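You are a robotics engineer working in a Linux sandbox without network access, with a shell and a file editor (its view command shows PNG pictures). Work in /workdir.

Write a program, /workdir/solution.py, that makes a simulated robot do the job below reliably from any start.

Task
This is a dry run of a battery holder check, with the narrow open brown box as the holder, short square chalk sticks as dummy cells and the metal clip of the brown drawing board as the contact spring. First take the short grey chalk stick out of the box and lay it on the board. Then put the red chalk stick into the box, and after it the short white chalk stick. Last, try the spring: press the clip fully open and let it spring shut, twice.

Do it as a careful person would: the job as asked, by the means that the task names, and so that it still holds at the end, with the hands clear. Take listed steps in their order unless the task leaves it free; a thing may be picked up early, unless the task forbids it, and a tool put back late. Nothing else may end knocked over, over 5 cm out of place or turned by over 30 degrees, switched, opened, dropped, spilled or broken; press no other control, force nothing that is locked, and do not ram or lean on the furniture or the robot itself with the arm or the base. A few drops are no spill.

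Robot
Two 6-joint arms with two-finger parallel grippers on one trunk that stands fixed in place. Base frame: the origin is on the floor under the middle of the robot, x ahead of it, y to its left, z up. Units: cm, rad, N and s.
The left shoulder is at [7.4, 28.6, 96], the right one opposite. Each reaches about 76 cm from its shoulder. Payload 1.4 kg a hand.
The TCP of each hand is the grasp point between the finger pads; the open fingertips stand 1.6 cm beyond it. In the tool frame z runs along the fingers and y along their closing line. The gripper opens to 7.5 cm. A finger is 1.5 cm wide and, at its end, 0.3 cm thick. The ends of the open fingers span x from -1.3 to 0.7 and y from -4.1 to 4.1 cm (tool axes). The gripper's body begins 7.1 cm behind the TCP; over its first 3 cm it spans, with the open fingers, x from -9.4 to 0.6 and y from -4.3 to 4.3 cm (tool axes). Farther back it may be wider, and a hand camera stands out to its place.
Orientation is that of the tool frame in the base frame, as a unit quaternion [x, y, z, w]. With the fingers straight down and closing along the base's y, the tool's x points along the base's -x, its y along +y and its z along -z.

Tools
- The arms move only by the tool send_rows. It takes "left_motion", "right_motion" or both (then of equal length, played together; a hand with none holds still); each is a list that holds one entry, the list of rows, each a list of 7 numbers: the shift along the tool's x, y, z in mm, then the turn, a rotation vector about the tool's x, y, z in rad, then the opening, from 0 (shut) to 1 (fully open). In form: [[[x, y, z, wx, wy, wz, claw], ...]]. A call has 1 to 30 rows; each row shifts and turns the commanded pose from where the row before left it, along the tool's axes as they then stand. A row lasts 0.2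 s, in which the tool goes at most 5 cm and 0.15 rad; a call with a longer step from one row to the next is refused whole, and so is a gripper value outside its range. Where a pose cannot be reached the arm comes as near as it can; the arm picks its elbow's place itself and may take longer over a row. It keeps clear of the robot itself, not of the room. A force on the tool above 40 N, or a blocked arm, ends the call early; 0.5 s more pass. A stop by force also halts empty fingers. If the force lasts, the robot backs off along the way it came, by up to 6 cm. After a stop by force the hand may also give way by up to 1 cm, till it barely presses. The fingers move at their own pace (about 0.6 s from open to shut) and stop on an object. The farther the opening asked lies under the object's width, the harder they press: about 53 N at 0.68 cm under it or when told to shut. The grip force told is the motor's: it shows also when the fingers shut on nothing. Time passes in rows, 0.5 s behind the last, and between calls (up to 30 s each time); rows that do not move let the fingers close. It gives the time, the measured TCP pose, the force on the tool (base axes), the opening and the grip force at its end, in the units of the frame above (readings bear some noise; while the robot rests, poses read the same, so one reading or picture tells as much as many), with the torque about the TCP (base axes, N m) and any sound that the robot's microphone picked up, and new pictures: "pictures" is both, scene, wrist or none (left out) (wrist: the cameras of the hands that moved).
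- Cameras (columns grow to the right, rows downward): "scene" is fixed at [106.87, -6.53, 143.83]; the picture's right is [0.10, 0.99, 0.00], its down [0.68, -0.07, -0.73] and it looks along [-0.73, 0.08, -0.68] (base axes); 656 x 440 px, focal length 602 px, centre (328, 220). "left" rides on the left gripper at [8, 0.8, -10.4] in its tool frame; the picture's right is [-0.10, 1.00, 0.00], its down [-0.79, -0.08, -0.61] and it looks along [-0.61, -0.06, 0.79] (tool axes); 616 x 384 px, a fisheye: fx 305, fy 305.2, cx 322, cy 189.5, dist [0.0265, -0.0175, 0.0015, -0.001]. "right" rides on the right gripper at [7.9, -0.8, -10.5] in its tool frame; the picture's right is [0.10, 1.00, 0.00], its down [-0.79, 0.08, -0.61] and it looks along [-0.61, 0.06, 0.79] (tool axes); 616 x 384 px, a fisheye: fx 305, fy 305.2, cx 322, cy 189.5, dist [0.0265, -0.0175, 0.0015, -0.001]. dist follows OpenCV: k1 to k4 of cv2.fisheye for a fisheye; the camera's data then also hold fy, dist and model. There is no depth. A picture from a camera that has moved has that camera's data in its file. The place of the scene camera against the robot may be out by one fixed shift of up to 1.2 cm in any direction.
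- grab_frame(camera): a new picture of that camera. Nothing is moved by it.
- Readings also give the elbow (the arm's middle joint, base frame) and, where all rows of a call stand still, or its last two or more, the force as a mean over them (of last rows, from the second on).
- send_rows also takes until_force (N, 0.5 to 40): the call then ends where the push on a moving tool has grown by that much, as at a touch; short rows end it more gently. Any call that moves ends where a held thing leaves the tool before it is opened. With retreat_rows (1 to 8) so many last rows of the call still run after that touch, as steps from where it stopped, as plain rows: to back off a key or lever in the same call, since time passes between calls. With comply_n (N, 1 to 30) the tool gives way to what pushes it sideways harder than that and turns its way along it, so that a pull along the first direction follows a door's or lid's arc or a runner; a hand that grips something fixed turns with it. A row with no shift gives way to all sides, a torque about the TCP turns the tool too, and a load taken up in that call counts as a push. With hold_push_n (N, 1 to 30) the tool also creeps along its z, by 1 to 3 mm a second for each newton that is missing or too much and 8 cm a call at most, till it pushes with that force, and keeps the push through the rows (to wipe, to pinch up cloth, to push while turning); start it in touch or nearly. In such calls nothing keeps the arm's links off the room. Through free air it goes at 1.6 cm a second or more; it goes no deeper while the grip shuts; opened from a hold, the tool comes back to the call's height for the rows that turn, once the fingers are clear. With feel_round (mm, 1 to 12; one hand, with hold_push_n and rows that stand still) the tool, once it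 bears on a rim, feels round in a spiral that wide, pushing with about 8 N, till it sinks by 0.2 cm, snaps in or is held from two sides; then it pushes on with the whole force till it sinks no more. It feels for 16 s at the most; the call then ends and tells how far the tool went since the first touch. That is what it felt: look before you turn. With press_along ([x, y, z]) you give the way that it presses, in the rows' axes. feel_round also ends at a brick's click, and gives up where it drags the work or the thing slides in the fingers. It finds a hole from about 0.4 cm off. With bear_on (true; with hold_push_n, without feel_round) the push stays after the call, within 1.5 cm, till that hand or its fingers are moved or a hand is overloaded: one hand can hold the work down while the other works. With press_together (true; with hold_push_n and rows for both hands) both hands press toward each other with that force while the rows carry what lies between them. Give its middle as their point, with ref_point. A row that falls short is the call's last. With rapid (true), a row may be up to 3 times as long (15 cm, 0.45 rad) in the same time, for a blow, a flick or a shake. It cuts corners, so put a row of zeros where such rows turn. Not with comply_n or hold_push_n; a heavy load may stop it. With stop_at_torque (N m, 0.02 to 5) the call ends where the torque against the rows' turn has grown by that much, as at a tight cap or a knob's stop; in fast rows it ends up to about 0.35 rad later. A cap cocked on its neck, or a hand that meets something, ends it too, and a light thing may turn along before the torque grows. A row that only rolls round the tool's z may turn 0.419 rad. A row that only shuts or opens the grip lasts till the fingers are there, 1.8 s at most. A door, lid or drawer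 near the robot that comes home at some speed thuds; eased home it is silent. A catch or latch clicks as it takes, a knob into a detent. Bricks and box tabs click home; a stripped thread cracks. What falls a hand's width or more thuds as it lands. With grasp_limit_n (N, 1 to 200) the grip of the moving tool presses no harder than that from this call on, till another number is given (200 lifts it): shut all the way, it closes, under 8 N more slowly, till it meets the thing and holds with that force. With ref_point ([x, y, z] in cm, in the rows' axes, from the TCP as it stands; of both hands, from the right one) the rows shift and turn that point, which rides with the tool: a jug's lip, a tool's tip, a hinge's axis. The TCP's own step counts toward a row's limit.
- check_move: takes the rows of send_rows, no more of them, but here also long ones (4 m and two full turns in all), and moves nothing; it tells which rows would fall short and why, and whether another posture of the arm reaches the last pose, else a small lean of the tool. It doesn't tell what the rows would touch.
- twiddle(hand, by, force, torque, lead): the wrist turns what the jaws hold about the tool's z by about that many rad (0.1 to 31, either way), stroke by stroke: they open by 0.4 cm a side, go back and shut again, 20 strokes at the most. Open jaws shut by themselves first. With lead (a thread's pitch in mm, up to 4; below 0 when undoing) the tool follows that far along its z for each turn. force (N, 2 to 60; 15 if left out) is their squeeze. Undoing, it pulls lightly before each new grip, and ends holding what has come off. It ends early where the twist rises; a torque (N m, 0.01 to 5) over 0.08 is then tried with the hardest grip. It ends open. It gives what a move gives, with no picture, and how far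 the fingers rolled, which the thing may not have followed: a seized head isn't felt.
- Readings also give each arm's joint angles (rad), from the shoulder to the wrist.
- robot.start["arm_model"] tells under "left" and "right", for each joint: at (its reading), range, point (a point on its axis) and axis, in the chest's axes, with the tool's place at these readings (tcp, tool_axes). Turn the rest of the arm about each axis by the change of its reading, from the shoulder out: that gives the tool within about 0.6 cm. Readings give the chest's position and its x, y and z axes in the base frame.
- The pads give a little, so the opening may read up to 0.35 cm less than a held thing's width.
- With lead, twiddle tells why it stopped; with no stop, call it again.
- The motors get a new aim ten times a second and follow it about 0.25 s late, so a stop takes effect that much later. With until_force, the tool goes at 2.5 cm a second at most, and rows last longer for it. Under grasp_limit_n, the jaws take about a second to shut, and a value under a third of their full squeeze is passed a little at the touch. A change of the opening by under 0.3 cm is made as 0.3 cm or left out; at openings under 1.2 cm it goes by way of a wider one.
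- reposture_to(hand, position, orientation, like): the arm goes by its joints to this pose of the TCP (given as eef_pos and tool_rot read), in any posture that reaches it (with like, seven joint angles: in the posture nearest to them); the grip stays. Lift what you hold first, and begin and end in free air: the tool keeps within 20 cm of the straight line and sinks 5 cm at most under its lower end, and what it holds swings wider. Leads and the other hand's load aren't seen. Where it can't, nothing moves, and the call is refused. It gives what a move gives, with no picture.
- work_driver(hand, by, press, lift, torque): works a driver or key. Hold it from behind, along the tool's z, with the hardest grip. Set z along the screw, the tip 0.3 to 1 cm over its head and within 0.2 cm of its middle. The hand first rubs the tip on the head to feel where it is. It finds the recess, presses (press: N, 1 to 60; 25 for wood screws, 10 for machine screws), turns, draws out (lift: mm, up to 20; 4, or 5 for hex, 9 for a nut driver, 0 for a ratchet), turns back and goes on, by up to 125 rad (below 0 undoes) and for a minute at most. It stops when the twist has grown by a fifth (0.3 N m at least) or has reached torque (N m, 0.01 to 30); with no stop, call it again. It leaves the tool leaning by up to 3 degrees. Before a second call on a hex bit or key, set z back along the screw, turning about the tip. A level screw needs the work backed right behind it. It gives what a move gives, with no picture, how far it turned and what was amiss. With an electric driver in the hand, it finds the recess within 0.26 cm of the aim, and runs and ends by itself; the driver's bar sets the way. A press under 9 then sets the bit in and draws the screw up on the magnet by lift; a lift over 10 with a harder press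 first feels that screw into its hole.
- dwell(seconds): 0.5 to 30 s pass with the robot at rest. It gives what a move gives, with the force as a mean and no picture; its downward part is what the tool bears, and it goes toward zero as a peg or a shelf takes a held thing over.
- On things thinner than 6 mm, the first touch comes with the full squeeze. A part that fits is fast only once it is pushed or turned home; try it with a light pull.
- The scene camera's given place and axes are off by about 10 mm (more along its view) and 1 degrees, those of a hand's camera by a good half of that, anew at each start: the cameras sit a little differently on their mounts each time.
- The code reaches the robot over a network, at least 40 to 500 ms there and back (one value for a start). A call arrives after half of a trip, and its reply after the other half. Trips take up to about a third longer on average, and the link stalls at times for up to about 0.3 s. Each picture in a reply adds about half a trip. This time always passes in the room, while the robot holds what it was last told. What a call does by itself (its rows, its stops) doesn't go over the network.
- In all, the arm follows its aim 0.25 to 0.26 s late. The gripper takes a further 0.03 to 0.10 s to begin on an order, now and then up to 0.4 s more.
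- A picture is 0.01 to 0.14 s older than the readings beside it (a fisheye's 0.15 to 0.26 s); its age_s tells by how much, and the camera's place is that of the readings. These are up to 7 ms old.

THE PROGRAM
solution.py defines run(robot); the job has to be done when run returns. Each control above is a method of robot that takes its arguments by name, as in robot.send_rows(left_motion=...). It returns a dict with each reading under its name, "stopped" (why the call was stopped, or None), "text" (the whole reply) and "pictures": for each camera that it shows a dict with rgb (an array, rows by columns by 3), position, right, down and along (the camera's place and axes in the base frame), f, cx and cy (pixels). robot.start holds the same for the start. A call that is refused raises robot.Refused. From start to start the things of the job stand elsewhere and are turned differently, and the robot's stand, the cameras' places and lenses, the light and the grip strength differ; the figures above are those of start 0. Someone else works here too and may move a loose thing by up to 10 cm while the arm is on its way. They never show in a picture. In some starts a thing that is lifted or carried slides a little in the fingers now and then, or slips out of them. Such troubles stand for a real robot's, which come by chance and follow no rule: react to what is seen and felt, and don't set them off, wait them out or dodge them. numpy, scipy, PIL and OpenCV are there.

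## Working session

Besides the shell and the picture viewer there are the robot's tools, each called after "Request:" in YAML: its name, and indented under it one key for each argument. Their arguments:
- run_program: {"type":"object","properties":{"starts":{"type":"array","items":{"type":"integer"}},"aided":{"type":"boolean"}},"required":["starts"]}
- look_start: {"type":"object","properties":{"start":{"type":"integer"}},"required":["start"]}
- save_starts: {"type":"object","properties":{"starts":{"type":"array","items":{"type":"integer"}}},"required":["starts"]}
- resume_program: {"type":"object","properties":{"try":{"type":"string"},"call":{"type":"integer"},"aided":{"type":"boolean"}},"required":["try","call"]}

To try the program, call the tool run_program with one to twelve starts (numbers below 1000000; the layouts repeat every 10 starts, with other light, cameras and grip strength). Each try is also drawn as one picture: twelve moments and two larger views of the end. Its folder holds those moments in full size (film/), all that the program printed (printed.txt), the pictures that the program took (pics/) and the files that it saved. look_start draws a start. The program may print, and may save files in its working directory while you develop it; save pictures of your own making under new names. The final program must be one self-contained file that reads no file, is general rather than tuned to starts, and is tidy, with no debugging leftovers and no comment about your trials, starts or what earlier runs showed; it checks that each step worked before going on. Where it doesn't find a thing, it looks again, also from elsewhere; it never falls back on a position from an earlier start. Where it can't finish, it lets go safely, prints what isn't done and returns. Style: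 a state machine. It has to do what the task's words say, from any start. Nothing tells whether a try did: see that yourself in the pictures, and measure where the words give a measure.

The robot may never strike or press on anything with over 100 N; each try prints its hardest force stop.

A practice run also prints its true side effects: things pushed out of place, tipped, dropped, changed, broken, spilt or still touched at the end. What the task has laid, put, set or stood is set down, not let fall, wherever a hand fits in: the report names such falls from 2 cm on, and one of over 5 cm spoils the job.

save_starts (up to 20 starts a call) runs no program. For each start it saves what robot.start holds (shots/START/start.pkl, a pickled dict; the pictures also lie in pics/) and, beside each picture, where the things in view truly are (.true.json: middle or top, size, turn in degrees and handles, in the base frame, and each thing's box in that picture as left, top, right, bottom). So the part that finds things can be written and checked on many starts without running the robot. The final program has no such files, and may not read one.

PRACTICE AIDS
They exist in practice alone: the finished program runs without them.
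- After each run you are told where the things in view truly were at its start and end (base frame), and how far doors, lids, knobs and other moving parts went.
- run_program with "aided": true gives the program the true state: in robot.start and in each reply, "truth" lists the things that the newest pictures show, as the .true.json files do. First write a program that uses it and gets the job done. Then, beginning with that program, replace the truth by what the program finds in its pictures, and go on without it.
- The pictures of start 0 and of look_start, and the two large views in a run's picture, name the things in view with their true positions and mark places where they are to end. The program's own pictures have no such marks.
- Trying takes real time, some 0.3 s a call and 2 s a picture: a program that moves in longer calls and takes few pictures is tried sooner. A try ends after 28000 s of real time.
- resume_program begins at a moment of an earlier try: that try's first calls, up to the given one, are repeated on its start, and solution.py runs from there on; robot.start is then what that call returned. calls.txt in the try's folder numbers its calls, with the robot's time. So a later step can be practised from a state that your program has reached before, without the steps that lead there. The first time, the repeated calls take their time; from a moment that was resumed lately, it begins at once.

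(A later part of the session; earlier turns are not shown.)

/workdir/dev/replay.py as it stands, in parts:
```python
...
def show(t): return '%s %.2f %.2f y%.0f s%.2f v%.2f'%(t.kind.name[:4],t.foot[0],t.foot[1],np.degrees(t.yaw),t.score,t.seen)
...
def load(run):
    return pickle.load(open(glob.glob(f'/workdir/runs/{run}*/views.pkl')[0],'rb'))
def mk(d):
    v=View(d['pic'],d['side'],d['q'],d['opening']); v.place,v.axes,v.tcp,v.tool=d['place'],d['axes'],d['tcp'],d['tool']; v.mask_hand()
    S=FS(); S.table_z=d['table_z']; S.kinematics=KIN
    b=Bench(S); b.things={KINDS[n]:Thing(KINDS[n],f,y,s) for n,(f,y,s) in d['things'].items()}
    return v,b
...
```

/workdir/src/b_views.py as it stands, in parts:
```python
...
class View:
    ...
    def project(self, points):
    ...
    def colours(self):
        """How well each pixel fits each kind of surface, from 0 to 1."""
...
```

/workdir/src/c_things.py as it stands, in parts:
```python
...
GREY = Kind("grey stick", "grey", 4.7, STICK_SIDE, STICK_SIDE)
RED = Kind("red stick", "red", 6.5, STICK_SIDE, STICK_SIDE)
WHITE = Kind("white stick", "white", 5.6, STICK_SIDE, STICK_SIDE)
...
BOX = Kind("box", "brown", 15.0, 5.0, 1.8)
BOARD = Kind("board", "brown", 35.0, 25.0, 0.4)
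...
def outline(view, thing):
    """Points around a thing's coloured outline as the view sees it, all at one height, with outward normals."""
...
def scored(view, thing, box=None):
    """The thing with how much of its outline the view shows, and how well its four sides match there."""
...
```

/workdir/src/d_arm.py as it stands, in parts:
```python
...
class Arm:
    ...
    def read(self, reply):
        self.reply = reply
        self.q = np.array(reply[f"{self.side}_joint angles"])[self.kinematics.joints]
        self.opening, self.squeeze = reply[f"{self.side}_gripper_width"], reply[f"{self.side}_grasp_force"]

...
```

```bash
cd /workdir; cat src/e_bench.py
```

```text
# ------------------------------------------------------------------------ what lies where

class Bench:
    """The latest known places of the things on the table. The board's yaw points to its clip."""

    def __init__(self, survey):
        self.survey, self.things = survey, {}
        self.held, self.confirmed = None, set()  # the stick in the hand; what the last picture showed beyond doubt

    def support_z(self, point):
        rises = [rise for kind, rise in ((BOX, BOX_WALL), (BOARD, BOARD.height))
                 if kind in self.things and self.things[kind].inset(point) > 0]
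        return self.survey.table_z + max(rises, default=0.0)

    def refit(self, view, thing, reach):
        if thing.kind not in STICKS:
            return fit(view, thing.at_height(self.survey.table_z), reach)
        thing = thing.at_height(self.support_z(thing.foot))
        box = self.things.get(BOX)
        fits = [fit(view, replace(thing, shaded=shaded), reach, box) for shaded in (False, True)]
        stick = max(fits, key=lambda fitted: fitted.score - 0.2 * fitted.shaded)
        inside = scored(view, self.within_walls(stick), box)
        return inside if inside.score > stick.score - 0.25 else stick

    def within_walls(self, stick):
        """A stick in the box, moved as far as it takes to lie between the walls, which may hide its ends."""
        box = self.things.get(BOX)
        if box is None or box.inset(stick.foot) < 0.3:
            return stick
        room = np.array([BOX.length, BOX.width]) / 2 - BOX_WALL
        askew = wrap(stick.yaw - box.yaw - np.pi / 2, np.pi)
        if stick.kind is GREY and abs(askew) < 0.15:
            stick = replace(stick, yaw=stick.yaw - askew)
        middle = box.local(stick.foot)
        play = np.maximum(room - (box.local(stick.corners()) - middle)[:, :2].max(0), 0)
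        return replace(stick, foot=box.world([*np.clip(middle[:2], -play, play), middle[2]]))

    def sightings(self, view, kind, middle, half_size):
        """What looks like the kind of thing in a square of the table, the most convincing first."""
        found = [self.refit(view, guess, 0.6 if kind in STICKS else 1.5)
                 for guess in candidates(view, kind, middle, half_size, self.survey.table_z)]
        if kind is BOARD:
            found = [facing_clip(view, board) for board in found]
        found = [thing for thing in found if thing.score > LIKELY and thing.seen > 0.3 and self.plausible(thing)]
        return sorted(found, key=lambda thing: -thing.score)

    def plausible(self, thing):
        if min(arm.radius(thing.foot) for arm in self.survey.kinematics.values()) > FARTHEST:
            return False
        if thing.kind not in STICKS:
            return True
        on_clip = thing.kind is not RED and any(part.inset(thing.foot) > -0.5 for part in self.clip_parts())
        return not on_clip and all(other.inset(thing.foot) < 0 for other in self.other_sticks(thing.kind)
                                   if other.score > SURE)

    def update(self, view):
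        """Follows the things that a wrist picture shows well, and forgets those that have left their place."""
        self.confirmed.clear()
        for kind in (BOARD, BOX, *STICKS):
            thing = self.things.get(kind)
            if thing is None or kind is self.held or np.linalg.norm((thing.foot - view.place)[:2]) > 20 + kind.length / 2:
                continue
            fitted = self.refit(view, thing, 1.2)
            if fitted.seen < (0.4 if kind in STICKS else 0.15):
                continue
            if fitted.score > SURE:
                self.confirm(fitted)
            elif not self.discover(view, kind, thing.foot, 14) and fitted.seen > 0.7 and fitted.score < LIKELY:
                del self.things[kind]

    def discover(self, view, kind, middle, half_size):
        """Takes the thing's place from a picture if that is beyond doubt."""
        for thing in self.sightings(view, kind, middle, half_size + kind.length / 2)[:1]:
            if thing.score > SURE and thing.seen > 0.45:
                self.confirm(thing)
                return True
        return False

    def confirm(self, thing):
        self.things[thing.kind] = thing
        self.confirmed.add(thing.kind)

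    def shows_home(self, view, kind, point):
        """Whether the picture bears out that a stick's home is at the point. The board's edges may be out of sight."""
        if HOMES[kind] is BOX:
            return BOX in self.confirmed
        brown, shown = view.sample(flat_grid(point, 4, 0.5, point[2]), view.colours["brown"], view.shown)
        DEBUG("brown", (brown * shown).sum() / shown.sum(), shown.mean())
        return (brown * shown).sum() > 0.6 * shown.sum()

    def other_sticks(self, kind):
        return [self.things[other] for other in STICKS if other is not kind and other in self.things]

    def clip_parts(self):
        return [self.things[BOARD].part(*part) for part in CLIP_PARTS] if BOARD in self.things else []

    def obstacles(self, kind):
        """All that stands up around a stick."""
        things = self.other_sticks(kind) + self.clip_parts()
        if BOX in self.things:
            x, y = (BOX.length - BOX_WALL) / 2, (BOX.width - BOX_WALL) / 2
            things += [self.things[BOX].part(sign * x, 0, BOX_WALL, BOX.width, BOX.height) for sign in (-1, 1)]
            things += [self.things[BOX].part(0, sign * y, BOX.length, BOX_WALL, BOX.height) for sign in (-1, 1)]
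        return things

    def in_place(self, kind):
        """Whether a stick lies wholly in or on what it is meant for."""
        stick, home = self.things.get(kind), self.things.get(HOMES[kind])
        if stick is None or home is None:
            return False
        return home.inset(stick.corners()).min() > (1.0 if home.kind is BOARD else -0.1)


def clearance(points, obstacles):
    return min((obstacle.gap(points) for obstacle in obstacles), default=np.inf)


@dataclass(frozen=True)
class Grip:
    """How to take a stick: `ahead` is how far its middle lies beyond the fingertips."""

    stance: Stance
    opening: float
    ahead: float


def plan_grip(arm, bench, stick):
    """The reachable grip across a stick that leaves the fingers most room."""
    obstacles, options = bench.obstacles(stick.kind), []
    if BOARD in bench.things and bench.things[BOARD].inset(stick.foot) < 0:
        obstacles.append(bench.things[BOARD])
    for heading in (wrap(stick.yaw), wrap(stick.yaw + np.pi)):
        facing = np.cos(heading - arm.kinematics.bearing(stick.foot)) > 0.7
        least_pitch = 0.3 if stick.kind is GREY and facing else 0.0
        middle = arm.reaching(Stance(stick.foot, heading, least_pitch), headroom=LOW_HOVER)
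        if middle is None:
            continue
        for ahead, opening in itertools.product(np.arange(-1.5, 1.6, 0.25), (2.8, 2.0, 1.5)):
            stance = middle.moved(-ahead * unit(heading)).resting_on(stick.foot[2], opening)
            room = min(clearance(stance.fingers(opening), obstacles), 0.8)
            merit = (room + 0.15 * opening - 0.2 * abs(ahead) - abs(middle.roll)
                     - 0.05 * abs(heading - arm.stance.heading))
            options.append((merit, Grip(stance, opening, ahead)))
    if not options:
        raise Setback(f"the {stick.kind.name} is out of reach")
    return max(options, key=lambda option: option[0])[1]


def plan_into_box(arm, bench, kind, grip):
    """The stance that lays the held stick along the box, clear of all else and toward one end."""
    box, obstacles, options = bench.things[BOX], bench.obstacles(kind), []
    floor = bench.support_z(box.foot)
    for heading, end in itertools.product((wrap(box.yaw), wrap(box.yaw + np.pi)), (-1, 1)):
        farthest = box.world([4.0 * end, 0, 0]) + [0.7, 0, 0] - grip.ahead * unit(heading)
        leaned = arm.reaching(Stance(farthest, heading, grip.stance.pitch), LOW_HOVER)
        if leaned is None:
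            continue
        for along, across in itertools.product(np.arange(0, 4.3, 0.25), np.arange(-1.25, 1.3, 0.25)):
            stick = Thing(kind, box.world([along * end, across, BOX_WALL]), heading)
            stance = replace(leaned, tip=stick.foot - grip.ahead * unit(heading)).resting_on(floor, STICK_SIDE)
            edges = np.linspace(stick.corners()[:4], stick.corners()[4:], 20).reshape(-1, 3)
            rooms = np.array([clearance(edges, obstacles), clearance(stance.fingers(LOOSE_OPENING), obstacles)])
            merit = (min(rooms.min(), 0.8) + 0.1 * np.minimum(rooms, 1.2).sum() + 0.15 * along * (kind is RED)
                     - 0.5 * abs(leaned.roll) - 3 * (leaned.pitch - grip.stance.pitch)
                     - 0.02 * abs(heading - arm.stance.heading))
            options.append((merit, stance))
    if not options:
        raise Setback("the box is out of reach")
    return max(options, key=lambda option: option[0])[1]


def plan_onto_board(arm, bench, kind, grip):
    """The reachable stance that lays the held stick nearest to the board's middle."""
    board, obstacles = bench.things[BOARD], bench.obstacles(kind)
    spots = [board.world([x, y, BOARD.height]) for x in np.arange(-12, 12.1, 1.5) for y in np.arange(-7.5, 7.6, 1.5)]
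    spots = sorted((spot for spot in spots if clearance(spot[None], obstacles) > 5.5),
                   key=lambda spot: -board.inset(spot) + 0.01 * np.linalg.norm(spot - board.foot))
    for more_pitch in (0.0, 0.12, 0.25):
        for spot in spots:
            heading = arm.kinematics.bearing(spot)
            stance = Stance(spot - grip.ahead * unit(heading), heading, grip.stance.pitch + more_pitch)
            if all(arm.solve(stance.moved(shift)) is not None for shift in (LOW_HOVER * UP, unit(heading))):
                return stance.resting_on(spot[2], STICK_SIDE)
    raise Setback("the board is out of reach")
```

```bash
cd /workdir; cat src/f_job.py; cat dev/debug.py
```

```text
# --------------------------------------------------------------------------------------- job

REVIEW, PRESS = "look over the sticks", "press the clip fully open and let it spring shut"


class Job:
    """The state machine: each state is a method that returns the next one, or None at the end."""

    TRIES = 10

    def __init__(self, robot):
        self.robot = robot
        kinematics = {side: Kinematics(robot.start, side) for side in ("left", "right")}
        self.survey = Survey(kinematics)
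        self.arms = {side: Arm(robot, side, self.survey) for side in kinematics}
        self.bench = Bench(self.survey)
        self.arm = self.arms["right"]
        self.agenda = [GREY, RED, WHITE, REVIEW, PRESS, PRESS, REVIEW]
        self.kind = self.grip = self.target = None
        self.setbacks = 0

    def run(self):
        state = self.begin
        while state:
            try:
                state = state()
            except (Setback, self.robot.Refused) as reason:
                print(f"Setback in {state.__name__}: {reason}")
                self.setbacks += 1
                state = self.recover if self.setbacks <= self.TRIES else self.give_up

    # States of the job as a whole.

    def begin(self):
        for arm in self.arms.values():
            arm.park()
        self.survey.begin(View(self.robot.grab_frame(camera="scene")["pictures"]["scene"]))
        for kind in (BOARD, BOX):
            self.bench.discover(self.survey.scene, kind, WORK_MIDDLE, WORK_HALF_SIZE)
        box = self.bench.things.get(BOX)
        self.calibrate(box.foot + [-8, -5, 0] if box else WORK_MIDDLE + [0, -18, 0])
        for kind in (BOARD, BOX, *STICKS):
            self.bench.things.pop(kind, None)
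            for view in self.survey.views:
                if self.bench.discover(view, kind, WORK_MIDDLE, WORK_HALF_SIZE):
                    break
        return self.choose_step

    def choose_step(self):
        if not self.agenda:
            return self.finish
        if self.agenda[0] in STICKS:
            self.kind = self.agenda[0]
            return self.find_stick
        return self.review if self.agenda[0] == REVIEW else self.find_clip

    def tick_off(self):
        del self.agenda[0]
        self.setbacks = 0
        return self.choose_step

    def review(self):
        """Puts every stick that the scene camera does not plainly show in its place back on the agenda."""
        scene = self.overview()
        for kind in STICKS:
            near = self.bench.things.get(kind, self.bench.things.get(HOMES[kind]))
            if near:
                self.bench.discover(scene, kind, near.foot, 5)
        self.agenda[1:1] = [kind for kind in STICKS if not (kind in self.bench.confirmed and self.bench.in_place(kind))]
        DEBUG("review", *self.bench.things.values(), len(self.agenda))
        return self.tick_off

    def recover(self):
        """Takes the job up again where it stands: with the stick if it is still held, else with a free hand."""
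        if self.bench.held and HOMES[self.kind] in self.bench.things and self.setbacks % 3:
            self.arm.rise(self.level_over(self.arm.tip, self.arm.tip), speed=4.0)
            with suppress(Setback):
                self.look_at_hold()
                return self.carry
        self.let_go()
        return self.choose_step if self.survey.knows("right") else self.begin

    def finish(self):
        for arm in self.arms.values():
            arm.park()
        print("The job is done.")

    def give_up(self):
        with suppress(Setback, self.robot.Refused):
            self.let_go()
            self.arm.park()
        for step in self.agenda:
            print("Not done:", f"take the {step.name} to the {HOMES[step].name}" if step in STICKS else step)

    # States that move a stick.

    def find_stick(self):
        self.take_arm(self.arms["right"])
        if HOMES[self.kind] not in self.bench.things:
            self.inspect(HOMES[self.kind])
        self.inspect(self.kind)
        return self.tick_off if self.bench.in_place(self.kind) else self.align_with_stick

    def align_with_stick(self):
        self.known(HOMES[self.kind])
        self.grip = plan_grip(self.arm, self.bench, self.known(self.kind))
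        for _ in range(4):
            hover = self.grip.stance.moved(LOW_HOVER * UP)
            hover = hover.at_height(max(hover.tip[2], self.level_over(hover.tip, hover.tip)))
            self.arm.travel(hover, self.survey.table_z + HIGH_HOVER, speed=8.0, opening=self.grip.opening)
            self.look()
            self.grip = plan_grip(self.arm, self.bench, self.seen(self.kind))
            if self.is_over(self.grip.stance):
                return self.grasp
        raise Setback(f"the hand does not come to rest over the {self.kind.name}")

    def grasp(self):
        self.arm.claw = self.grip.opening
        if self.arm.touch_down(self.grip.stance) > 0.9:
            raise Setback(f"the fingers do not get down beside the {self.kind.name}")
        self.arm.let_up()
        self.arm.pinch()
        if self.arm.squeeze < HOLD_FORCE:
            raise Setback(f"the fingers do not take hold of the {self.kind.name}")
        self.bench.held = self.kind
        return self.lift

    def lift(self):
        self.arm.rise(self.level_over(self.arm.tip, self.arm.tip), speed=4.0)
        self.look_at_hold()
        return self.carry

    def carry(self):
        home, view = HOMES[self.kind], None
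        plan = plan_onto_board if home is BOARD else plan_into_box
        for _ in range(5):
            self.known(home)
            self.target = plan(self.arm, self.bench, self.kind, self.grip)
            if view and self.is_over(self.target):
                if self.bench.shows_home(view, self.kind, self.target.tip):
                    return self.set_down
                del self.bench.things[home]
                raise Setback(f"the {home.name} is not seen under the hand")
            level = self.level_over(self.arm.tip, self.target.tip)
            self.arm.travel(self.target.at_height(self.level_over(self.target.tip, self.target.tip)), level, speed=8.0)
            view = self.look_at_hold()
        raise Setback(f"the hand does not come to rest over the {home.name}")

    def set_down(self):
        if self.arm.touch_down(self.target) > 1.0:
            raise Setback(f"the {self.kind.name} does not get down to the {HOMES[self.kind].name}")
        self.release()
        return self.check_laid

    def check_laid(self):
        self.inspect(self.kind)
        if not self.bench.in_place(self.kind):
            raise Setback(f"the {self.kind.name} does not lie where it should")
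        return self.tick_off

    # States that try the clip.

    def find_clip(self):
        self.take_arm(self.arms["left"])
        if BOARD not in self.bench.things:
            self.inspect(BOARD)
        self.calibrate(self.known(BOARD).world([BOARD.length / 2, 0, 0]))
        for attempt in range(5):
            board = self.seen(BOARD) if attempt else self.known(BOARD)
            self.target = self.arm.reaching(Stance(board.world(CLIP_TOUCH), wrap(board.yaw)), headroom=LOW_HOVER)
            if self.target is None:
                raise Setback("the clip is out of reach")
            if attempt and self.is_over(self.target):
                return self.press_clip
            self.arm.travel(self.target.moved(2.0 * UP), self.survey.table_z + HIGH_HOVER, speed=8.0, opening=0.0)
            self.look()
        raise Setback("the hand does not come to rest over the clip")

    def press_clip(self):
        board = self.known(BOARD)
        self.arm.touch_down(self.target)
        shut, rise, sunk = jaw_height(self.arm.picture(), board), 0.0, [0.0]
        top = self.target.at_height(self.arm.tip[2])
        for force in PRESS_FORCES:
            outward = CLIP_STROKE[0] * ramp(sunk[-1], -0.3, CLIP_STROKE[1])
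            self.arm.bear(top.moved(outward * unit(board.yaw) - sunk[-1] * UP), force)
            sunk.append(top.tip[2] - self.arm.tip[2])
            rise = max(rise, jaw_height(self.arm.picture(), board) - shut)
            DEBUG("press", force, board.local(self.arm.tip), rise, self.arm.reply["left_force"])
            if sunk[-1] > CLIP_STROKE[1] + 0.9:
                raise Setback("the fingers slid off the clip")
            if rise > 0.8 and len(sunk) > 2 and sunk[-1] - sunk[-3] < 0.25:
                return self.release_clip
        raise Setback("the clip does not open fully")

    def release_clip(self):
        self.arm.go(self.target.moved(2.5 * UP), speed=20.0)
        height = jaw_height(self.look(), self.known(BOARD))
        DEBUG("released", height)
        if not abs(height - JAW_SHUT) < 0.6:
            raise Setback("the clip is not seen shut")
        return self.tick_off

    # Looking.

    def look(self):
        view = self.arm.surveyed_picture()
        self.bench.update(view)
        DEBUG("look", view, self)
        return view

    def known(self, kind):
        if kind not in self.bench.things:
            raise Setback(f"the {kind.name} is not where it was")
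        return self.bench.things[kind]

    def seen(self, kind):
        if kind not in self.bench.confirmed:
            self.bench.things.pop(kind, None)
        return self.known(kind)

    def overview(self):
        """A scene picture with the arms out of the way, in which the board and the box are found anew."""
        self.arm.park()
        scene = self.survey.scene_view(self.robot.grab_frame(camera="scene")["pictures"]["scene"])
        self.bench.confirmed.clear()
        for kind in (BOARD, BOX):
            self.bench.discover(scene, kind, WORK_MIDDLE, WORK_HALF_SIZE)
        return scene

    def look_down_on(self, point, height, turned=0.0):
        kinematics = self.arm.kinematics
        heading = kinematics.bearing(point) + turned
        tip = np.r_[point[:2], self.survey.table_z + height] - 0.4 * height * unit(heading)
        tip += (np.clip(kinematics.radius(tip), *LOOKING_RADII) - kinematics.radius(tip)) * unit(kinematics.bearing(tip))
        self.arm.travel(Stance(tip, heading), self.survey.table_z + HIGH_HOVER, opening=FULL_OPENING)
        return self.look()

    def calibrate(self, point):
        """Takes pictures around a point till the arm and its camera are well known."""
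        for shift, height, turned in CALIBRATION_VIEWS:
            if self.survey.knows(self.arm.side):
                return
            self.look_down_on(point + np.multiply(shift, [1, self.arm.outside, 1]), height, turned * self.arm.outside)
        if not self.survey.knows(self.arm.side):
            raise Setback(f"the {self.arm.side} hand's pictures do not match the scene")

    def inspect(self, kind):
        """Sees a thing from close by, searching the table for it if it is not where it was."""
        for point, turned in self.places_to_look(kind):
            view = self.look_down_on(point, max(HIGH_HOVER, kind.length / 2), turned)
            if self.bench.discover(view, kind, point, 14):
                return
            self.bench.things.pop(kind, None)
        raise Setback(f"the {kind.name} is not to be seen")

    def places_to_look(self, kind):
        """Its last known place, then what the scene camera suggests, then all these and the table from the sides."""
        places = [self.bench.things[kind].foot] if kind in self.bench.things else []
        yield from ((place, 0.0) for place in places)
        hints = [thing.foot for thing in self.bench.sightings(self.overview(), kind, WORK_MIDDLE, WORK_HALF_SIZE)]
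        yield from ((place, 0.0) for place in hints)
        yield from itertools.product(places + hints[:1], (1.0, -1.0))
        yield from itertools.product([WORK_MIDDLE + [0, y, 0] for y in (-28, -14, 0, 14)], (0.7, -0.7))

    def look_at_hold(self):
        """Checks by feel or by sight that the stick is still held, and sees how far it has slid along the fingers."""
        view, heading = self.look(), self.arm.stance.heading
        tip = view.tcp + view.tool @ TIP
        expected = Thing(self.kind, tip + self.grip.ahead * unit(heading), heading)
        stick = fit(view, expected, 1.2)
        visible = stick.score > SURE and stick.seen > 0.2
        DEBUG("hold", stick, expected.local(stick.foot), self.grip.ahead, self.arm.squeeze)
        self.bench.things[self.kind] = expected
        if self.arm.squeeze < HOLD_FORCE and not (visible and np.linalg.norm(stick.foot - expected.foot) < 0.6):
            self.bench.held = None
            raise Setback(f"the {self.kind.name} has slipped out of the fingers")
        if visible:
            self.grip = replace(self.grip, ahead=(stick.foot - tip) @ unit(heading))
        return view

    # Handling.

    def take_arm(self, arm):
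        if arm is not self.arm:
            self.arm.park()
            self.arm = arm

    def is_over(self, stance):
        return (np.linalg.norm((stance.tip - self.arm.tip)[:2]) < 0.8
                and abs(stance.heading - self.arm.stance.heading) < 0.15)

    def level_over(self, start, end):
        """The lowest height at which a held stick clears the box and the clip between two points."""
        way = np.linspace(start, end, 40)
        near_clip = any(part.inset(way).max() > -3.5 for part in self.bench.clip_parts()[1:])
        return self.survey.table_z + (OVER_CLIP if near_clip else LOW_HOVER)

    def release(self):
        heading = self.arm.stance.heading
        self.bench.things[self.kind] = Thing(self.kind, self.arm.tip + self.grip.ahead * unit(heading), heading)
        self.bench.held = None
        self.arm.let_up()
        self.arm.set_opening(LOOSE_OPENING)
        self.arm.rise(self.survey.table_z + LOW_HOVER, speed=4.0)

    def let_go(self):
        """Sets down what the hand holds, right where it is, and lifts the hand into free air."""
        if self.bench.held:
            here = replace(self.arm.stance, tip=self.arm.tip)
            self.arm.touch_down(here.resting_on(self.bench.support_z(here.tip), STICK_SIDE))
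            self.release()
        elif self.arm.opening > 0.1:
            self.arm.set_opening(max(self.arm.opening, LOOSE_OPENING))
        self.arm.rise(self.survey.table_z + HIGH_HOVER, speed=6.0)


def run(robot):
    Job(robot).run()


# ---- development only
import pickle, time
np.set_printoptions(precision=2,suppress=True,linewidth=220)
OUT=open('out.txt','w'); VIEWS=[]
NAMES={'willow charcoal box':BOX,'grey pastel stick':GREY,'sanguine pastel stick':RED,'white pastel stick':WHITE,'drawing board':BOARD}
def say(*a): print(*a,file=OUT,flush=True)
def show(t): return '%s %.1f %.1f y%.0f s%.2f v%.2f'%(t.kind.name[:4],t.foot[0],t.foot[1],np.degrees(t.yaw),t.score,t.seen)
def DEBUG(tag,*a):
    if tag=='look':
        view,job=a; S=job.survey
        say('  look#%d t%.0f'%(len(VIEWS),job.arm.reply['time_s']),job.arm.tip-[0,0,S.table_z],'err',job.arm.tip-job.arm.stance.tip,'m',[len(m[2]) for k,m in S.matches.items() if k[0] is view],'tz %.2f'%S.table_z,'|',' | '.join(show(t) for t in job.bench.things.values()))
        tr=[t for t in job.arm.reply.get('truth',[]) if t['name'] in NAMES and 'centre' in t]
        if tr: say('      true:',' | '.join('%s %s y%s t%s'%(t['name'][:4],t['centre'],t['yaw'],t.get('tilt')) for t in tr))
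        VIEWS.append(dict(pic=job.arm.reply['pictures'][view.side],side=view.side,q=view.q,opening=view.opening,place=view.place,axes=view.axes,tcp=view.tcp,tool=view.tool,table_z=S.table_z,things={t.kind.name:(t.foot,t.yaw,t.score) for t in job.bench.things.values()},truth=tr,held=job.bench.held and job.bench.held.name))
    else: say('  ',tag,*[show(x) if isinstance(x,Thing) else np.round(x,2) for x in a])
STATE=['']
def _wrap(name):
    f=getattr(Job,name)
    def g(self):
        STATE[0]=name; a=self.arm; say(name,self.kind and self.kind.name,'t%.0f'%a.reply['time_s'],'tip',a.tip-[0,0,self.survey.table_z],'w',a.opening,a.squeeze,'hpr',np.degrees([a.stance.heading,a.stance.pitch,a.stance.roll]),'F',a.reply[a.side+'_force'])
        try: return f(self)
        except Exception as e: say('  !!',repr(e)); raise
    g.__name__=name; setattr(Job,name,g)
for _n in "begin choose_step recover finish give_up find_stick align_with_stick grasp lift carry set_down check_laid review find_clip press_clip release_clip".split(): _wrap(_n)
SENDS=[]
_send=Arm.send
def send(self,aims,**o):
    try: _send(self,aims,**o)
    finally:
        r=self.reply; SENDS.append(dict(side=self.side,t=r['time_s'],aim=self.aim,q=self.q,F=r[self.side+'_force'],M=r[self.side+'_wrist_torque'],w=self.opening,sq=self.squeeze,tip=self.tip-[0,0,self.survey.table_z],off=self.offsets.copy(),stopped=r['stopped'],text=r['text'],state=STATE[0],truth=[t for t in r.get('truth',[]) if 'clip' in t['name'] or t['name'] in NAMES]))
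Arm.send=send
_run=run
def run(robot):
    try: _run(robot)
    finally: pickle.dump(VIEWS,open('views.pkl','wb')); pickle.dump(SENDS,open('sends.pkl','wb'))
```

```bash
cd /workdir; ls; ls tries 2>/dev/null | tail -20; cat dev/log.sh dev/brief.sh dev/replay.py dev/steps.py dev/sheet.py dev/build.sh
```

```text
dev
out.txt
pics
runs
shots
solution.py
src
start0
tmp
#!/bin/bash
# compact view of a run's log: log.sh RUN [first,last] [width]
grep -v "true:" /workdir/runs/$1*/out.txt | sed -e 's/ stick//' -e 's/  */ /g' -e 's/\[ /[/g' -e 's/ \]/]/g' -e 's/ F \[.*//' -e 's/ m \[[^]]*\]//' | cut -c1-${3:-150} | sed -n "${2:-1,400}p"
#!/bin/bash
# the telling lines of runs: brief.sh RUN
for d in /workdir/runs/$1*; do echo "== $(basename $d)"; grep -v "true:" $d/out.txt | sed -e 's/ stick//' -e 's/  */ /g' -e 's/\[ /[/g' -e 's/ \]/]/g' | grep "${2:-!!}" | cut -c1-${3:-130}; done
import pickle,sys,glob,numpy as np,cv2
src=''.join(open(f'/workdir/src/{n}.py').read()+'\n\n' for n in ('a_geometry','b_views','c_things','d_arm','e_bench'))
exec(src)
DEBUG=lambda *a:None
np.set_printoptions(precision=2,suppress=True,linewidth=220)
KINDS={k.name:k for k in (GREY,RED,WHITE,BOX,BOARD)}
def show(t): return '%s %.2f %.2f y%.0f s%.2f v%.2f'%(t.kind.name[:4],t.foot[0],t.foot[1],np.degrees(t.yaw),t.score,t.seen)
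class FS:
    pass
START=pickle.load(open('/workdir/shots/0/start.pkl','rb'))
KIN={s:Kinematics(START,s) for s in ('left','right')}
def load(run):
    return pickle.load(open(glob.glob(f'/workdir/runs/{run}*/views.pkl')[0],'rb'))
def mk(d):
    v=View(d['pic'],d['side'],d['q'],d['opening']); v.place,v.axes,v.tcp,v.tool=d['place'],d['axes'],d['tcp'],d['tool']; v.mask_hand()
    S=FS(); S.table_z=d['table_z']; S.kinematics=KIN
    b=Bench(S); b.things={KINDS[n]:Thing(KINDS[n],f,y,s) for n,(f,y,s) in d['things'].items()}
    return v,b
def sends(run):
    return pickle.load(open(glob.glob(f'/workdir/runs/{run}*/sends.pkl')[0],'rb'))
import json
from PIL import Image
NM={'willow charcoal box':BOX,'grey pastel stick':GREY,'sanguine pastel stick':RED,'white pastel stick':WHITE}
def scene_pic(run,i=1):
    f=sorted(glob.glob(f'/workdir/runs/{run}*/pics/*_scene.png'))[i]; d=json.load(open(f[:-3]+'json')); d['rgb']=np.array(Image.open(f).convert('RGB'))
    if 'f' not in d: print(d.keys())
    return d
exec(open('/workdir/dev/replay.py').read())
# steps.py RUN t0 t1 [name]
for s in sends(sys.argv[1]):
    if float(sys.argv[2])<=s['t']<=float(sys.argv[3]):
        tr=[(t['name'][:4],t.get('centre'),t.get('yaw'),t.get('tilt')) for t in s['truth'] if 'centre' in t and any(t['name'].startswith(n) for n in sys.argv[4:])]
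        print(s['state'][:6],round(s['t']),s['tip'],s['w'],s['sq'],'dq',np.degrees(s['aim']-s['q']).round(1),s['stopped'] or '',*tr)
import cv2,numpy as np,sys,glob
# sheet.py run pattern first last [cols] [scale]
run,pat=sys.argv[1:3]; a,b=int(sys.argv[3]),int(sys.argv[4]); cols=int(sys.argv[5]) if len(sys.argv)>5 else 2; sc=float(sys.argv[6]) if len(sys.argv)>6 else 1
F=[f for f in sorted(glob.glob(f'runs/{run}/pics/*{pat}*.png')) if a<=int(f.split('/')[-1][:3])<=b]
im=[]
for f in F:
    i=cv2.resize(cv2.imread(f),(int(616*sc),int(384*sc)),interpolation=cv2.INTER_AREA); cv2.putText(i,f.split('/')[-1][:-4],(5,15),0,0.5,(255,255,0),1); im.append(i)
while len(im)%cols: im.append(im[0]*0)
cv2.imwrite('tmp/a.png',np.vstack([np.hstack(im[i:i+cols]) for i in range(0,len(im),cols)])); print(len(F))
#!/bin/bash
cd /workdir; cat src/a_geometry.py <(echo; echo) src/b_views.py <(echo; echo) src/c_things.py src/d_arm.py "$@" > solution.py
```

```bash
cd /workdir; ls runs | tail -8; dev/log.sh 035_start5 1,200 190
```

```text
033_start3
034_start2
034_start4
034_start8
035_start5
035_start6
035_start7
035_start9
begin None t0 tip [24.75 -47.95 21.3] w 7.51 0.1 hpr [0. 0. 0.]
 look#0 t10 [37.19 -19.84 15.32] err [-0.44 0.8 0.21] tz 75.90 | boar 46.4 17.9 y-90 s0.60 v0.69 | box 56.4 -11.9 y89 s0.98 v1.00
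 look#1 t14 [47.1 -19.47 10.47] err [0.14 -0.37 -0.56] tz 75.87 | boar 46.4 17.9 y-90 s0.60 v0.69 | box 58.1 -13.9 y89 s1.00 v0.61
 look#2 t19 [48.49 -17.41 7.8] err [-0.03 0.1 -0.11] tz 75.95 | boar 46.4 17.9 y-90 s0.60 v0.69 | box 58.3 -14.0 y89 s0.99 v0.73
choose_step None t19 tip [48.49 -17.41 7.8] w 7.51 0.1 hpr [-26.39 0. 0.]
find_stick grey t19 tip [48.49 -17.41 7.8] w 7.51 0.1 hpr [-26.39 0. 0.]
 look#3 t24 [55.48 -15.23 6.82] err [0. -0.45 -0.26] tz 75.87 | boar 48.2 15.2 y-90 s0.94 v0.39 | box 58.1 -14.0 y90 s0.98 v0.89 | grey 58.1 -14.0 y0 s0.99 v0.78 | red 49.9 -7.0 y-2 s0.89 v1
align_with_stick grey t24 tip [55.48 -15.23 6.82] w 7.51 0.0 hpr [17.11 0. 0.]
 look#4 t27 [58.01 -13.95 3.29] err [-0.12 0.08 -0.28] tz 75.85 | boar 48.2 15.4 y-91 s1.00 v0.18 | box 58.2 -14.0 y90 s0.98 v0.90 | grey 58.2 -14.0 y-0 s1.00 v0.71 | red 49.9 -7.1 y-2 s0.98
grasp grey t27 tip [58.01 -13.95 3.29] w 2.82 0.0 hpr [0.06 20.63 0.]
lift grey t38 tip [58.16 -14. 0.55] w 0.65 3.4 hpr [-0.07 20.63 0.]
 look#5 t40 [58.14 -14.05 2.86] err [-0.02 -0.05 -0.34] tz 75.85 | boar 48.2 15.3 y-91 s1.00 v0.17 | box 58.1 -14.0 y90 s0.98 v0.89 | grey 58.2 -14.0 y-0 s1.00 v0.71 | red 49.9 -7.1 y-2 s0.9
 hold grey 58.1 -14.3 y-6 s1.00 v0.23 [-0.04 -0.22 0.] 0.0 3.0
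carry grey t40 tip [58.14 -14.05 2.86] w 0.65 3.0 hpr [-0.07 20.63 0.]
 look#6 t46 [45.14 9.33 3.06] err [-0.06 -0.06 -0.18] tz 75.81 | boar 48.0 15.1 y-90 s0.89 v0.47 | box 57.8 -14.0 y90 s0.97 v0.17 | grey 58.1 -14.0 y-0 s0.00 v0.00 | red 49.9 -7.1 y-2 s0.99 
 hold grey 44.9 8.9 y46 s1.00 v0.33 [-0.44 -0.11 0.] -0.04 3.4
 look#7 t49 [43.52 9.32 2.62] err [-0.33 -0.15 -0.6] tz 75.79 | boar 48.0 15.1 y-90 s0.89 v0.47 | box 57.9 -13.9 y90 s0.92 v0.18 | grey 45.1 9.3 y45 s0.00 v0.00 | red 49.9 -7.1 y-2 s0.99 v0.
 hold grey 43.4 9.0 y47 s1.00 v0.30 [0.16 -0.13 0.] -0.48 3.1
 look#8 t51 [45.14 9.34 3.2] err [-0.1 -0.01 0.01] tz 75.80 | boar 48.2 15.1 y-90 s0.84 v0.48 | box 57.8 -14.0 y90 s0.92 v0.17 | grey 43.2 9.0 y46 s0.00 v0.00 | red 49.9 -7.1 y-2 s0.99 v0.60
 hold grey 44.9 9.0 y47 s1.00 v0.32 [-0.1 -0.1 0.] -0.32 3.0
 look#9 t54 [43.78 9.12 2.6] err [-0.16 -0.29 -0.61] tz 75.79 | boar 48.2 15.1 y-90 s0.84 v0.48 | box 57.8 -13.9 y91 s0.90 v0.17 | grey 44.9 9.1 y45 s0.00 v0.00 | red 49.9 -7.1 y-2 s0.99 v0.
 hold grey 43.7 8.8 y47 s1.00 v0.29 [0.12 -0.11 0.] -0.42 2.8
 brown 0.94 0.88
set_down grey t54 tip [43.78 9.12 2.6] w 0.65 2.8 hpr [46.08 20.63 0.]
check_laid grey t62 tip [44.09 9.31 3.67] w 1.22 0.0 hpr [46.08 20.63 0.]
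 look#10 t65 [41.81 6.69 6.84] err [0.11 -0.15 -0.21] tz 75.74 | boar 48.3 15.0 y-90 s0.93 v0.49 | box 58.0 -14.1 y86 s0.96 v0.38 | grey 44.1 9.2 y47 s1.00 v1.00 | red 50.0 -7.2 y-2 s0.97 v0
choose_step grey t65 tip [41.81 6.69 6.84] w 7.51 0.1 hpr [45.89 0. 0.]
find_stick red t65 tip [41.81 6.69 6.84] w 7.51 0.1 hpr [45.89 0. 0.]
 look#11 t68 [47.43 -8.57 6.78] err [-0.09 -0.08 -0.2] tz 75.75 | boar 48.1 15.0 y-90 s0.90 v0.47 | box 58.2 -14.1 y88 s0.98 v0.72 | grey 44.1 9.2 y47 s1.00 v1.00 | red 50.0 -7.2 y-2 s0.91 v
align_with_stick red t68 tip [47.43 -8.57 6.78] w 7.51 0.1 hpr [27.39 0. 0.]
 look#12 t72 [49.73 -7.29 3.29] err [-0.24 -0.07 0.05] tz 75.78 | boar 48.0 15.0 y-90 s0.92 v0.27 | box 58.2 -14.1 y89 s0.97 v0.66 | grey 43.8 9.2 y47 s0.99 v1.00 | red 49.9 -7.2 y-2 s0.95 v
grasp red t72 tip [49.73 -7.29 3.29] w 2.82 0.0 hpr [-1.82 6.88 0.]
lift red t86 tip [49.99 -7.19 0.3] w 0.65 2.3 hpr [-2.14 6.88 0.]
 look#13 t89 [50.01 -7.26 2.94] err [0.02 -0.07 -0.25] tz 75.79 | boar 48.0 15.0 y-90 s0.95 v0.32 | box 58.1 -14.0 y88 s0.97 v0.60 | grey 43.8 9.2 y47 s1.00 v1.00 | red 49.9 -7.2 y-2 s0.95 v
 hold red 49.8 -7.2 y-1 s0.97 v0.37 [-0.21 0.06 0.] 0.0 2.3
carry red t89 tip [50.01 -7.26 2.94] w 0.65 2.3 hpr [-2.14 6.88 0.]
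 look#14 t95 [58.2 -17.57 2.98] err [-0.08 -0.08 -0.21] tz 75.80 | boar 48.0 15.0 y-90 s0.95 v0.32 | box 58.0 -14.0 y90 s0.94 v0.63 | grey 43.8 9.2 y47 s1.00 v1.00 | red 50.0 -7.3 y-2 s0.00 
 hold red 58.3 -17.2 y-90 s0.90 v0.40 [-0.16 0.05 0.] -0.21 1.8
set_down red t95 tip [58.2 -17.57 2.98] w 0.65 1.8 hpr [-91.83 6.88 6.88]
check_laid red t103 tip [58.33 -17.67 2.92] w 1.22 0.0 hpr [-90.16 6.88 6.88]
 look#15 t109 [55.63 -18.31 6.97] err [0.15 -0.27 -0.02] tz 75.81 | boar 48.0 15.2 y-90 s0.97 v0.34 | box 58.0 -14.2 y90 s0.99 v0.90 | grey 43.8 9.2 y47 s1.00 v1.00 | red 58.4 -17.4 y-90 s0.
choose_step red t109 tip [55.63 -18.31 6.97] w 7.45 0.1 hpr [13.6 0. 0.]
find_stick white t109 tip [55.63 -18.31 6.97] w 7.45 0.1 hpr [13.6 0. 0.]
 look#16 t113 [36.43 -14.63 6.91] err [0.01 -0.06 -0.08] tz 75.82 | boar 48.0 15.2 y-90 s0.97 v0.34 | box 58.0 -14.2 y90 s0.99 v0.90 | grey 43.8 9.2 y47 s1.00 v1.00 | red 58.4 -17.4 y90 s0.8
align_with_stick white t113 tip [36.43 -14.63 6.91] w 7.45 0.1 hpr [26.9 0. 0.]
 look#17 t118 [38.67 -13.3 3.16] err [-0.17 -0.16 -0.05] tz 75.81 | boar 47.8 15.0 y-90 s0.99 v0.19 | box 58.0 -14.2 y90 s0.99 v0.90 | grey 43.8 9.2 y47 s1.00 v1.00 | red 58.4 -17.4 y90 s0.8
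grasp white t118 tip [38.67 -13.3 3.16] w 2.82 0.0 hpr [-33.68 0. 0.]
lift white t129 tip [38.81 -13.28 0.24] w 0.65 2.2 hpr [-33.17 0. 0.]
 look#18 t131 [38.91 -13.32 3.21] err [0.09 -0.04 0.] tz 75.80 | boar 47.9 15.0 y-90 s0.99 v0.19 | box 58.0 -14.2 y90 s0.99 v0.90 | grey 43.8 9.2 y47 s1.00 v1.00 | red 58.4 -17.4 y90 s0.87 v
 hold whit 38.9 -13.3 y-33 s1.00 v0.35 [-0.03 0.06 0.] 0.0 2.5
carry white t131 tip [38.91 -13.32 3.21] w 0.65 2.5 hpr [-33.17 0. 0.]
 look#19 t137 [58.13 -10.49 3.09] err [-0.11 -0.05 -0.12] tz 75.79 | boar 47.9 15.0 y-90 s0.99 v0.19 | box 57.4 -14.1 y82 s0.87 v0.49 | grey 43.8 9.2 y47 s1.00 v1.00 | red 58.4 -17.4 y90 s0.
 hold whit 58.2 -10.4 y-90 s0.99 v0.35 [-0.1 0.03 0.] -0.03 1.8
 look#20 t141 [56.51 -17.7 2.83] err [0.13 -0.08 -0.38] tz 75.78 | boar 47.9 15.0 y-90 s0.99 v0.19 | box 58.0 -14.1 y90 s0.99 v0.58 | grey 43.8 9.2 y47 s1.00 v1.00 | red 58.3 -17.5 y89 s0.99
 hold whit 56.6 -17.6 y-97 s0.95 v0.36 [-0.01 0.06 0.] -0.13 2.3
 look#21 t145 [58.33 -10.73 3.07] err [0.14 -0.23 -0.15] tz 75.76 | boar 47.9 15.0 y-90 s0.99 v0.19 | box 57.4 -14.0 y83 s0.90 v0.50 | grey 43.8 9.2 y47 s1.00 v1.00 | red 58.3 -17.5 y89 s0.9
 hold whit 58.4 -10.6 y-90 s1.00 v0.35 [-0.03 0.05 0.] -0.14 1.9
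 look#22 t149 [56.23 -17.63 2.84] err [-0.19 -0.01 -0.36] tz 75.76 | boar 47.9 15.0 y-90 s0.99 v0.19 | box 58.0 -14.2 y90 s0.95 v0.58 | grey 43.8 9.2 y47 s1.00 v1.00 | red 58.3 -17.4 y90 s0.
 hold whit 56.3 -17.4 y-97 s0.97 v0.38 [-0.02 0.04 0.] -0.17 1.9
 look#23 t154 [58.31 -10.75 3.22] err [0.11 -0.15 0.01] tz 75.74 | boar 47.9 15.0 y-90 s0.99 v0.19 | box 57.4 -14.0 y83 s0.90 v0.50 | grey 43.8 9.2 y47 s1.00 v1.00 | red 58.3 -17.4 y90 s0.95
 hold whit 58.3 -10.6 y-90 s0.99 v0.36 [0.04 -0.01 0.] -0.19 2.2
 !! Setback('the hand does not come to rest over the box')
recover white t154 tip [58.31 -10.75 3.22] w 0.65 2.2 hpr [-89.72 0. 10.31]
 look#24 t156 [58.27 -10.74 3.01] err [-0.04 0.01 -0.22] tz 75.73 | boar 47.9 15.0 y-90 s0.99 v0.19 | box 57.4 -14.0 y83 s0.91 v0.50 | grey 43.8 9.2 y47 s1.00 v1.00 | red 58.3 -17.4 y90 s0.9
 hold whit 58.4 -10.6 y-89 s0.99 v0.33 [0.01 0.09 0.] -0.15 2.0
carry white t156 tip [58.27 -10.74 3.01] w 0.65 2.0 hpr [-89.72 0. 10.31]
 look#25 t160 [56.38 -17.85 2.92] err [-0.07 -0.02 -0.28] tz 75.73 | boar 47.9 15.0 y-90 s0.99 v0.19 | box 58.0 -14.1 y90 s0.99 v0.57 | grey 43.8 9.2 y47 s1.00 v1.00 | red 58.3 -17.4 y89 s1.
 hold whit 56.4 -17.7 y-97 s0.95 v0.37 [-0.02 0.01 0.] -0.14 2.4
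 look#26 t164 [58.36 -10.79 3.02] err [0.13 -0.28 -0.19] tz 75.72 | boar 47.9 15.0 y-90 s0.99 v0.19 | box 57.4 -14.0 y82 s0.91 v0.50 | grey 43.8 9.2 y47 s1.00 v1.00 | red 58.3 -17.4 y89 s1.0
 hold whit 58.4 -10.6 y-90 s0.99 v0.35 [-0.01 0.02 0.] -0.16 2.3
 look#27 t168 [56.38 -17.52 2.86] err [-0.04 0.08 -0.35] tz 75.71 | boar 47.9 15.0 y-90 s0.99 v0.19 | box 58.0 -14.1 y90 s0.98 v0.57 | grey 43.8 9.2 y47 s1.00 v1.00 | red 58.3 -17.4 y90 s0.9
 hold whit 56.4 -17.4 y-97 s0.96 v0.36 [0.01 0.02 0.] -0.17 2.0
 look#28 t173 [58.27 -10.69 3.07] err [0.03 -0.18 -0.14] tz 75.71 | boar 47.9 15.0 y-90 s0.99 v0.19 | box 57.4 -14.0 y82 s0.90 v0.51 | grey 43.8 9.2 y47 s1.00 v1.00 | red 58.3 -17.4 y90 s0.9
 hold whit 58.3 -10.5 y-90 s0.97 v0.36 [-0.05 -0.02 0.] -0.16 2.6
 look#29 t177 [56.29 -17.62 2.78] err [-0.11 0.02 -0.42] tz 75.71 | boar 47.9 15.0 y-90 s0.99 v0.19 | box 58.0 -14.1 y90 s0.97 v0.58 | grey 43.8 9.2 y47 s1.00 v1.00 | red 58.3 -17.4 y90 s0.9
 hold whit 56.4 -17.4 y-97 s0.96 v0.37 [0.01 0.07 0.] -0.2 2.2
 !! Setback('the hand does not come to rest over the box')
recover white t177 tip [56.29 -17.62 2.78] w 0.65 2.2 hpr [-97.74 0. 3.44]
 look#30 t180 [56.28 -17.56 3.04] err [-0. 0.06 -0.16] tz 75.70 | boar 47.9 15.0 y-90 s0.99 v0.19 | box 58.0 -14.1 y90 s0.97 v0.57 | grey 43.8 9.2 y47 s1.00 v1.00 | red 58.3 -17.4 y90 s0.97 
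 hold whit 56.4 -17.5 y-97 s0.98 v0.35 [0.11 0.08 0.] -0.19 1.8
carry white t180 tip [56.28 -17.56 3.04] w 0.65 1.8 hpr [-97.74 0. 3.44]
 look#31 t184 [58.11 -10.56 3.17] err [-0.11 -0.14 -0.04] tz 75.69 | boar 47.9 15.0 y-90 s0.99 v0.19 | box 57.4 -14.0 y82 s0.89 v0.50 | grey 43.8 9.2 y47 s1.00 v1.00 | red 58.3 -17.4 y90 s0.
 hold whit 58.1 -10.4 y-90 s0.99 v0.35 [-0.08 0.04 0.] -0.08 2.5
 !! Setback("a pose is out of the right arm's reach")
recover white t184 tip [58.11 -10.56 3.17] w 0.65 2.5 hpr [-89.89 0. 10.31]
choose_step white t194 tip [58.17 -10.76 6.84] w 1.22 0.0 hpr [-89.89 0. 10.31]
find_stick white t194 tip [58.17 -10.76 6.84] w 1.22 0.0 hpr [-89.89 0. 10.31]
 look#32 t200 [55.48 -11.81 6.69] err [0.05 -0.21 -0.3] tz 75.70 | boar 48.1 15.1 y-90 s0.92 v0.36 | box 58.0 -14.1 y90 s0.99 v0.99 | grey 43.8 9.2 y47 s1.00 v1.00 | red 58.4 -17.4 y90 s0.89
choose_step white t200 tip [55.48 -11.81 6.69] w 7.51 0.1 hpr [20.43 0. 0.]
review white t200 tip [55.48 -11.81 6.69] w 7.51 0.1 hpr [20.43 0. 0.]
 review boar 48.2 15.1 y-90 s0.93 v0.67 box 57.9 -14.0 y90 s0.99 v1.00 grey 43.7 9.1 y46 s0.96 v1.00 red 58.3 -17.6 y87 s0.89 v0.92 whit 58.1 -10.3 y89 s0.89 v1.00 4
choose_step white t205 tip [25.25 -40.37 21.4] w 7.51 0.0 hpr [0. 0. 0.]
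find_clip white t205 tip [25.25 -40.37 21.4] w 7.51 0.0 hpr [0. 0. 0.]
 look#33 t210 [38.42 3.73 14.69] err [-0.2 0.36 -0.3] tz 75.71 | boar 48.0 15.0 y-90 s0.99 v0.41 | box 57.9 -14.0 y90 s0.99 v1.00 | grey 43.8 9.0 y47 s0.99 v1.00 | red 58.3 -17.6 y87 s0.89 v
 look#34 t215 [48.59 -0.1 10.95] err [0.26 -0.08 -0.03] tz 75.72 | boar 48.2 15.0 y-90 s1.00 v0.23 | box 57.9 -14.1 y90 s0.82 v0.61 | grey 43.8 9.0 y47 s0.99 v1.00 | red 58.3 -17.6 y87 s0.89
 look#35 t222 [47.66 -0.81 7.44] err [-0.43 -0.05 -0.54] tz 75.74 | boar 48.1 15.0 y-90 s0.95 v0.26 | box 58.2 -14.1 y89 s0.95 v0.69 | grey 43.9 9.1 y47 s1.00 v1.00 | red 58.3 -17.6 y87 s0.8
 look#36 t228 [48.55 -2.14 5.16] err [0.56 0.15 -0.06] tz 75.77 | boar 48.3 14.9 y-90 s1.00 v0.19 | box 57.9 -14.2 y90 s0.94 v0.76 | grey 43.9 9.1 y47 s1.00 v1.00 | red 58.3 -17.6 y87 s0.89 
press_clip white t228 tip [48.55 -2.14 5.16] w 0.0 39.1 hpr [-90.19 6.88 6.88]
 press 8.0 [17.17 -0.38 3.2] 0.0 [-4.3 3.8 8.1]
 press 11.0 [17.24 -0.41 3.1] 0.0 [-4.8 3.3 10.9]
 press 14.0 [17.68 -0.48 2.47] 0.58 [-0.1 -0.8 11.6]
 press 17.0 [17.9 -0.56 1.81] 1.19 [-2. 2.2 15.2]
 press 20.0 [17.95 -0.61 1.71] 1.19 [-3.1 2.7 19.1]
 press 23.0 [17.96 -0.66 1.71] 1.19 [-2.5 2.8 22.4]
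release_clip white t246 tip [47.62 -3.05 1.71] w 0.0 39.0 hpr [-90.11 13.75 3.44]
 look#37 t248 [48.07 -2.33 5.65] err [-0.21 0.02 -0.08] tz 75.80 | boar 48.3 14.9 y-90 s1.00 v0.19 | box 57.9 -14.1 y91 s0.95 v0.96 | grey 43.9 9.1 y47 s1.00 v1.00 | red 58.3 -17.6 y87 s0.89
 released 1.34
choose_step white t248 tip [48.07 -2.33 5.65] w 0.0 39.5 hpr [-90.11 13.75 3.44]
find_clip white t248 tip [48.07 -2.33 5.65] w 0.0 39.5 hpr [-90.11 13.75 3.44]
 look#38 t251 [48.27 -2.32 5.34] err [-0.01 0.03 0.11] tz 75.82 | boar 48.3 14.9 y-90 s1.00 v0.20 | box 57.9 -14.2 y91 s0.94 v0.92 | grey 43.9 9.1 y47 s1.00 v1.00 | red 58.3 -17.6 y87 s0.89 
press_clip white t251 tip [48.27 -2.32 5.34] w 0.0 39.6 hpr [-90.07 13.75 3.44]
 press 8.0 [17.37 -0.27 3.09] 0.0 [-2.1 2.3 8.2]
 press 11.0 [17.39 -0.27 3.04] 0.0 [0.7 -0.9 10.8]
 press 14.0 [17.81 -0.3 2.21] 0.72 [2.2 -1.9 10.7]
 press 17.0 [17.95 -0.3 1.74] 1.16 [-0.6 0.3 15.2]
 press 20.0 [18.12 -0.38 1.73] 1.16 [1.7 -0.8 19.7]
 press 23.0 [18.05 -0.61 1.49] 1.16 [1.7 -0.7 22.8]
release_clip white t268 tip [47.66 -3.17 1.49] w 0.0 39.1 hpr [-90.07 13.75 3.44]
 look#39 t271 [48.43 -2.3 5.86] err [0.16 0.06 0.13] tz 75.83 | boar 48.3 14.9 y-90 s1.00 v0.19 | box 57.9 -14.2 y91 s0.94 v0.94 | grey 43.9 9.1 y47 s1.00 v1.00 | red 58.3 -17.6 y87 s0.89 v0
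 released 1.3
choose_step white t271 tip [48.43 -2.3 5.86] w 0.0 39.7 hpr [-90.07 13.75 3.44]
review white t271 tip [48.43 -2.3 5.86] w 0.0 39.7 hpr [-90.07 13.75 3.44]
 review boar 48.2 15.0 y-90 s0.88 v0.66 box 57.9 -14.2 y90 s0.99 v1.00 grey 43.8 8.9 y46 s0.95 v1.00 red 58.3 -17.7 y87 s0.88 v0.92 whit 58.1 -10.5 y89 s0.88 v1.00 1
choose_step white t277 tip [24.83 39.82 21.11] w 7.45 0.0 hpr [0. 0. 0.]
finish white t277 tip [24.83 39.82 21.11] w 7.45 0.0 hpr [0. 0. 0.]
```

```bash
cd /workdir; cat > dev/v1.py <<'EOF'
exec(open('/workdir/dev/replay.py').read())
def draw(v,things,col):
    im=v.rgb.copy()
    for t,c in zip(things,col):
        p,n=outline(v,t)
        for x,y in v.project(p): cv2.circle(im,(int(x),int(y)),1,c,-1)
    return im
V=load(sys.argv[1]); i=int(sys.argv[2]); kind={'box':BOX,'board':BOARD,'grey':GREY,'red':RED,'white':WHITE}[sys.argv[3]]
v,b=mk(V[i]); _,b0=mk(V[i-1])
old=b0.things[kind]; new=b.things.get(kind,old)
print(show(old),show(scored(v,old)),show(new))
im=draw(v,[old,new],[(0,255,0),(255,0,255)])
c=np.uint8(np.dstack([v.colours[kind.colour]*255*(0.3+0.7*v.shown)]*3))
cv2.imwrite('tmp/a.png',np.vstack([im,c])[...,::-1])
EOF
python dev/v1.py 035_start5 19 box
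```

```text
box 57.98 -14.17 y90 s0.99 v0.00 box 57.98 -14.17 y90 s0.85 v0.45 box 57.36 -14.09 y82 s0.87 v0.00
```

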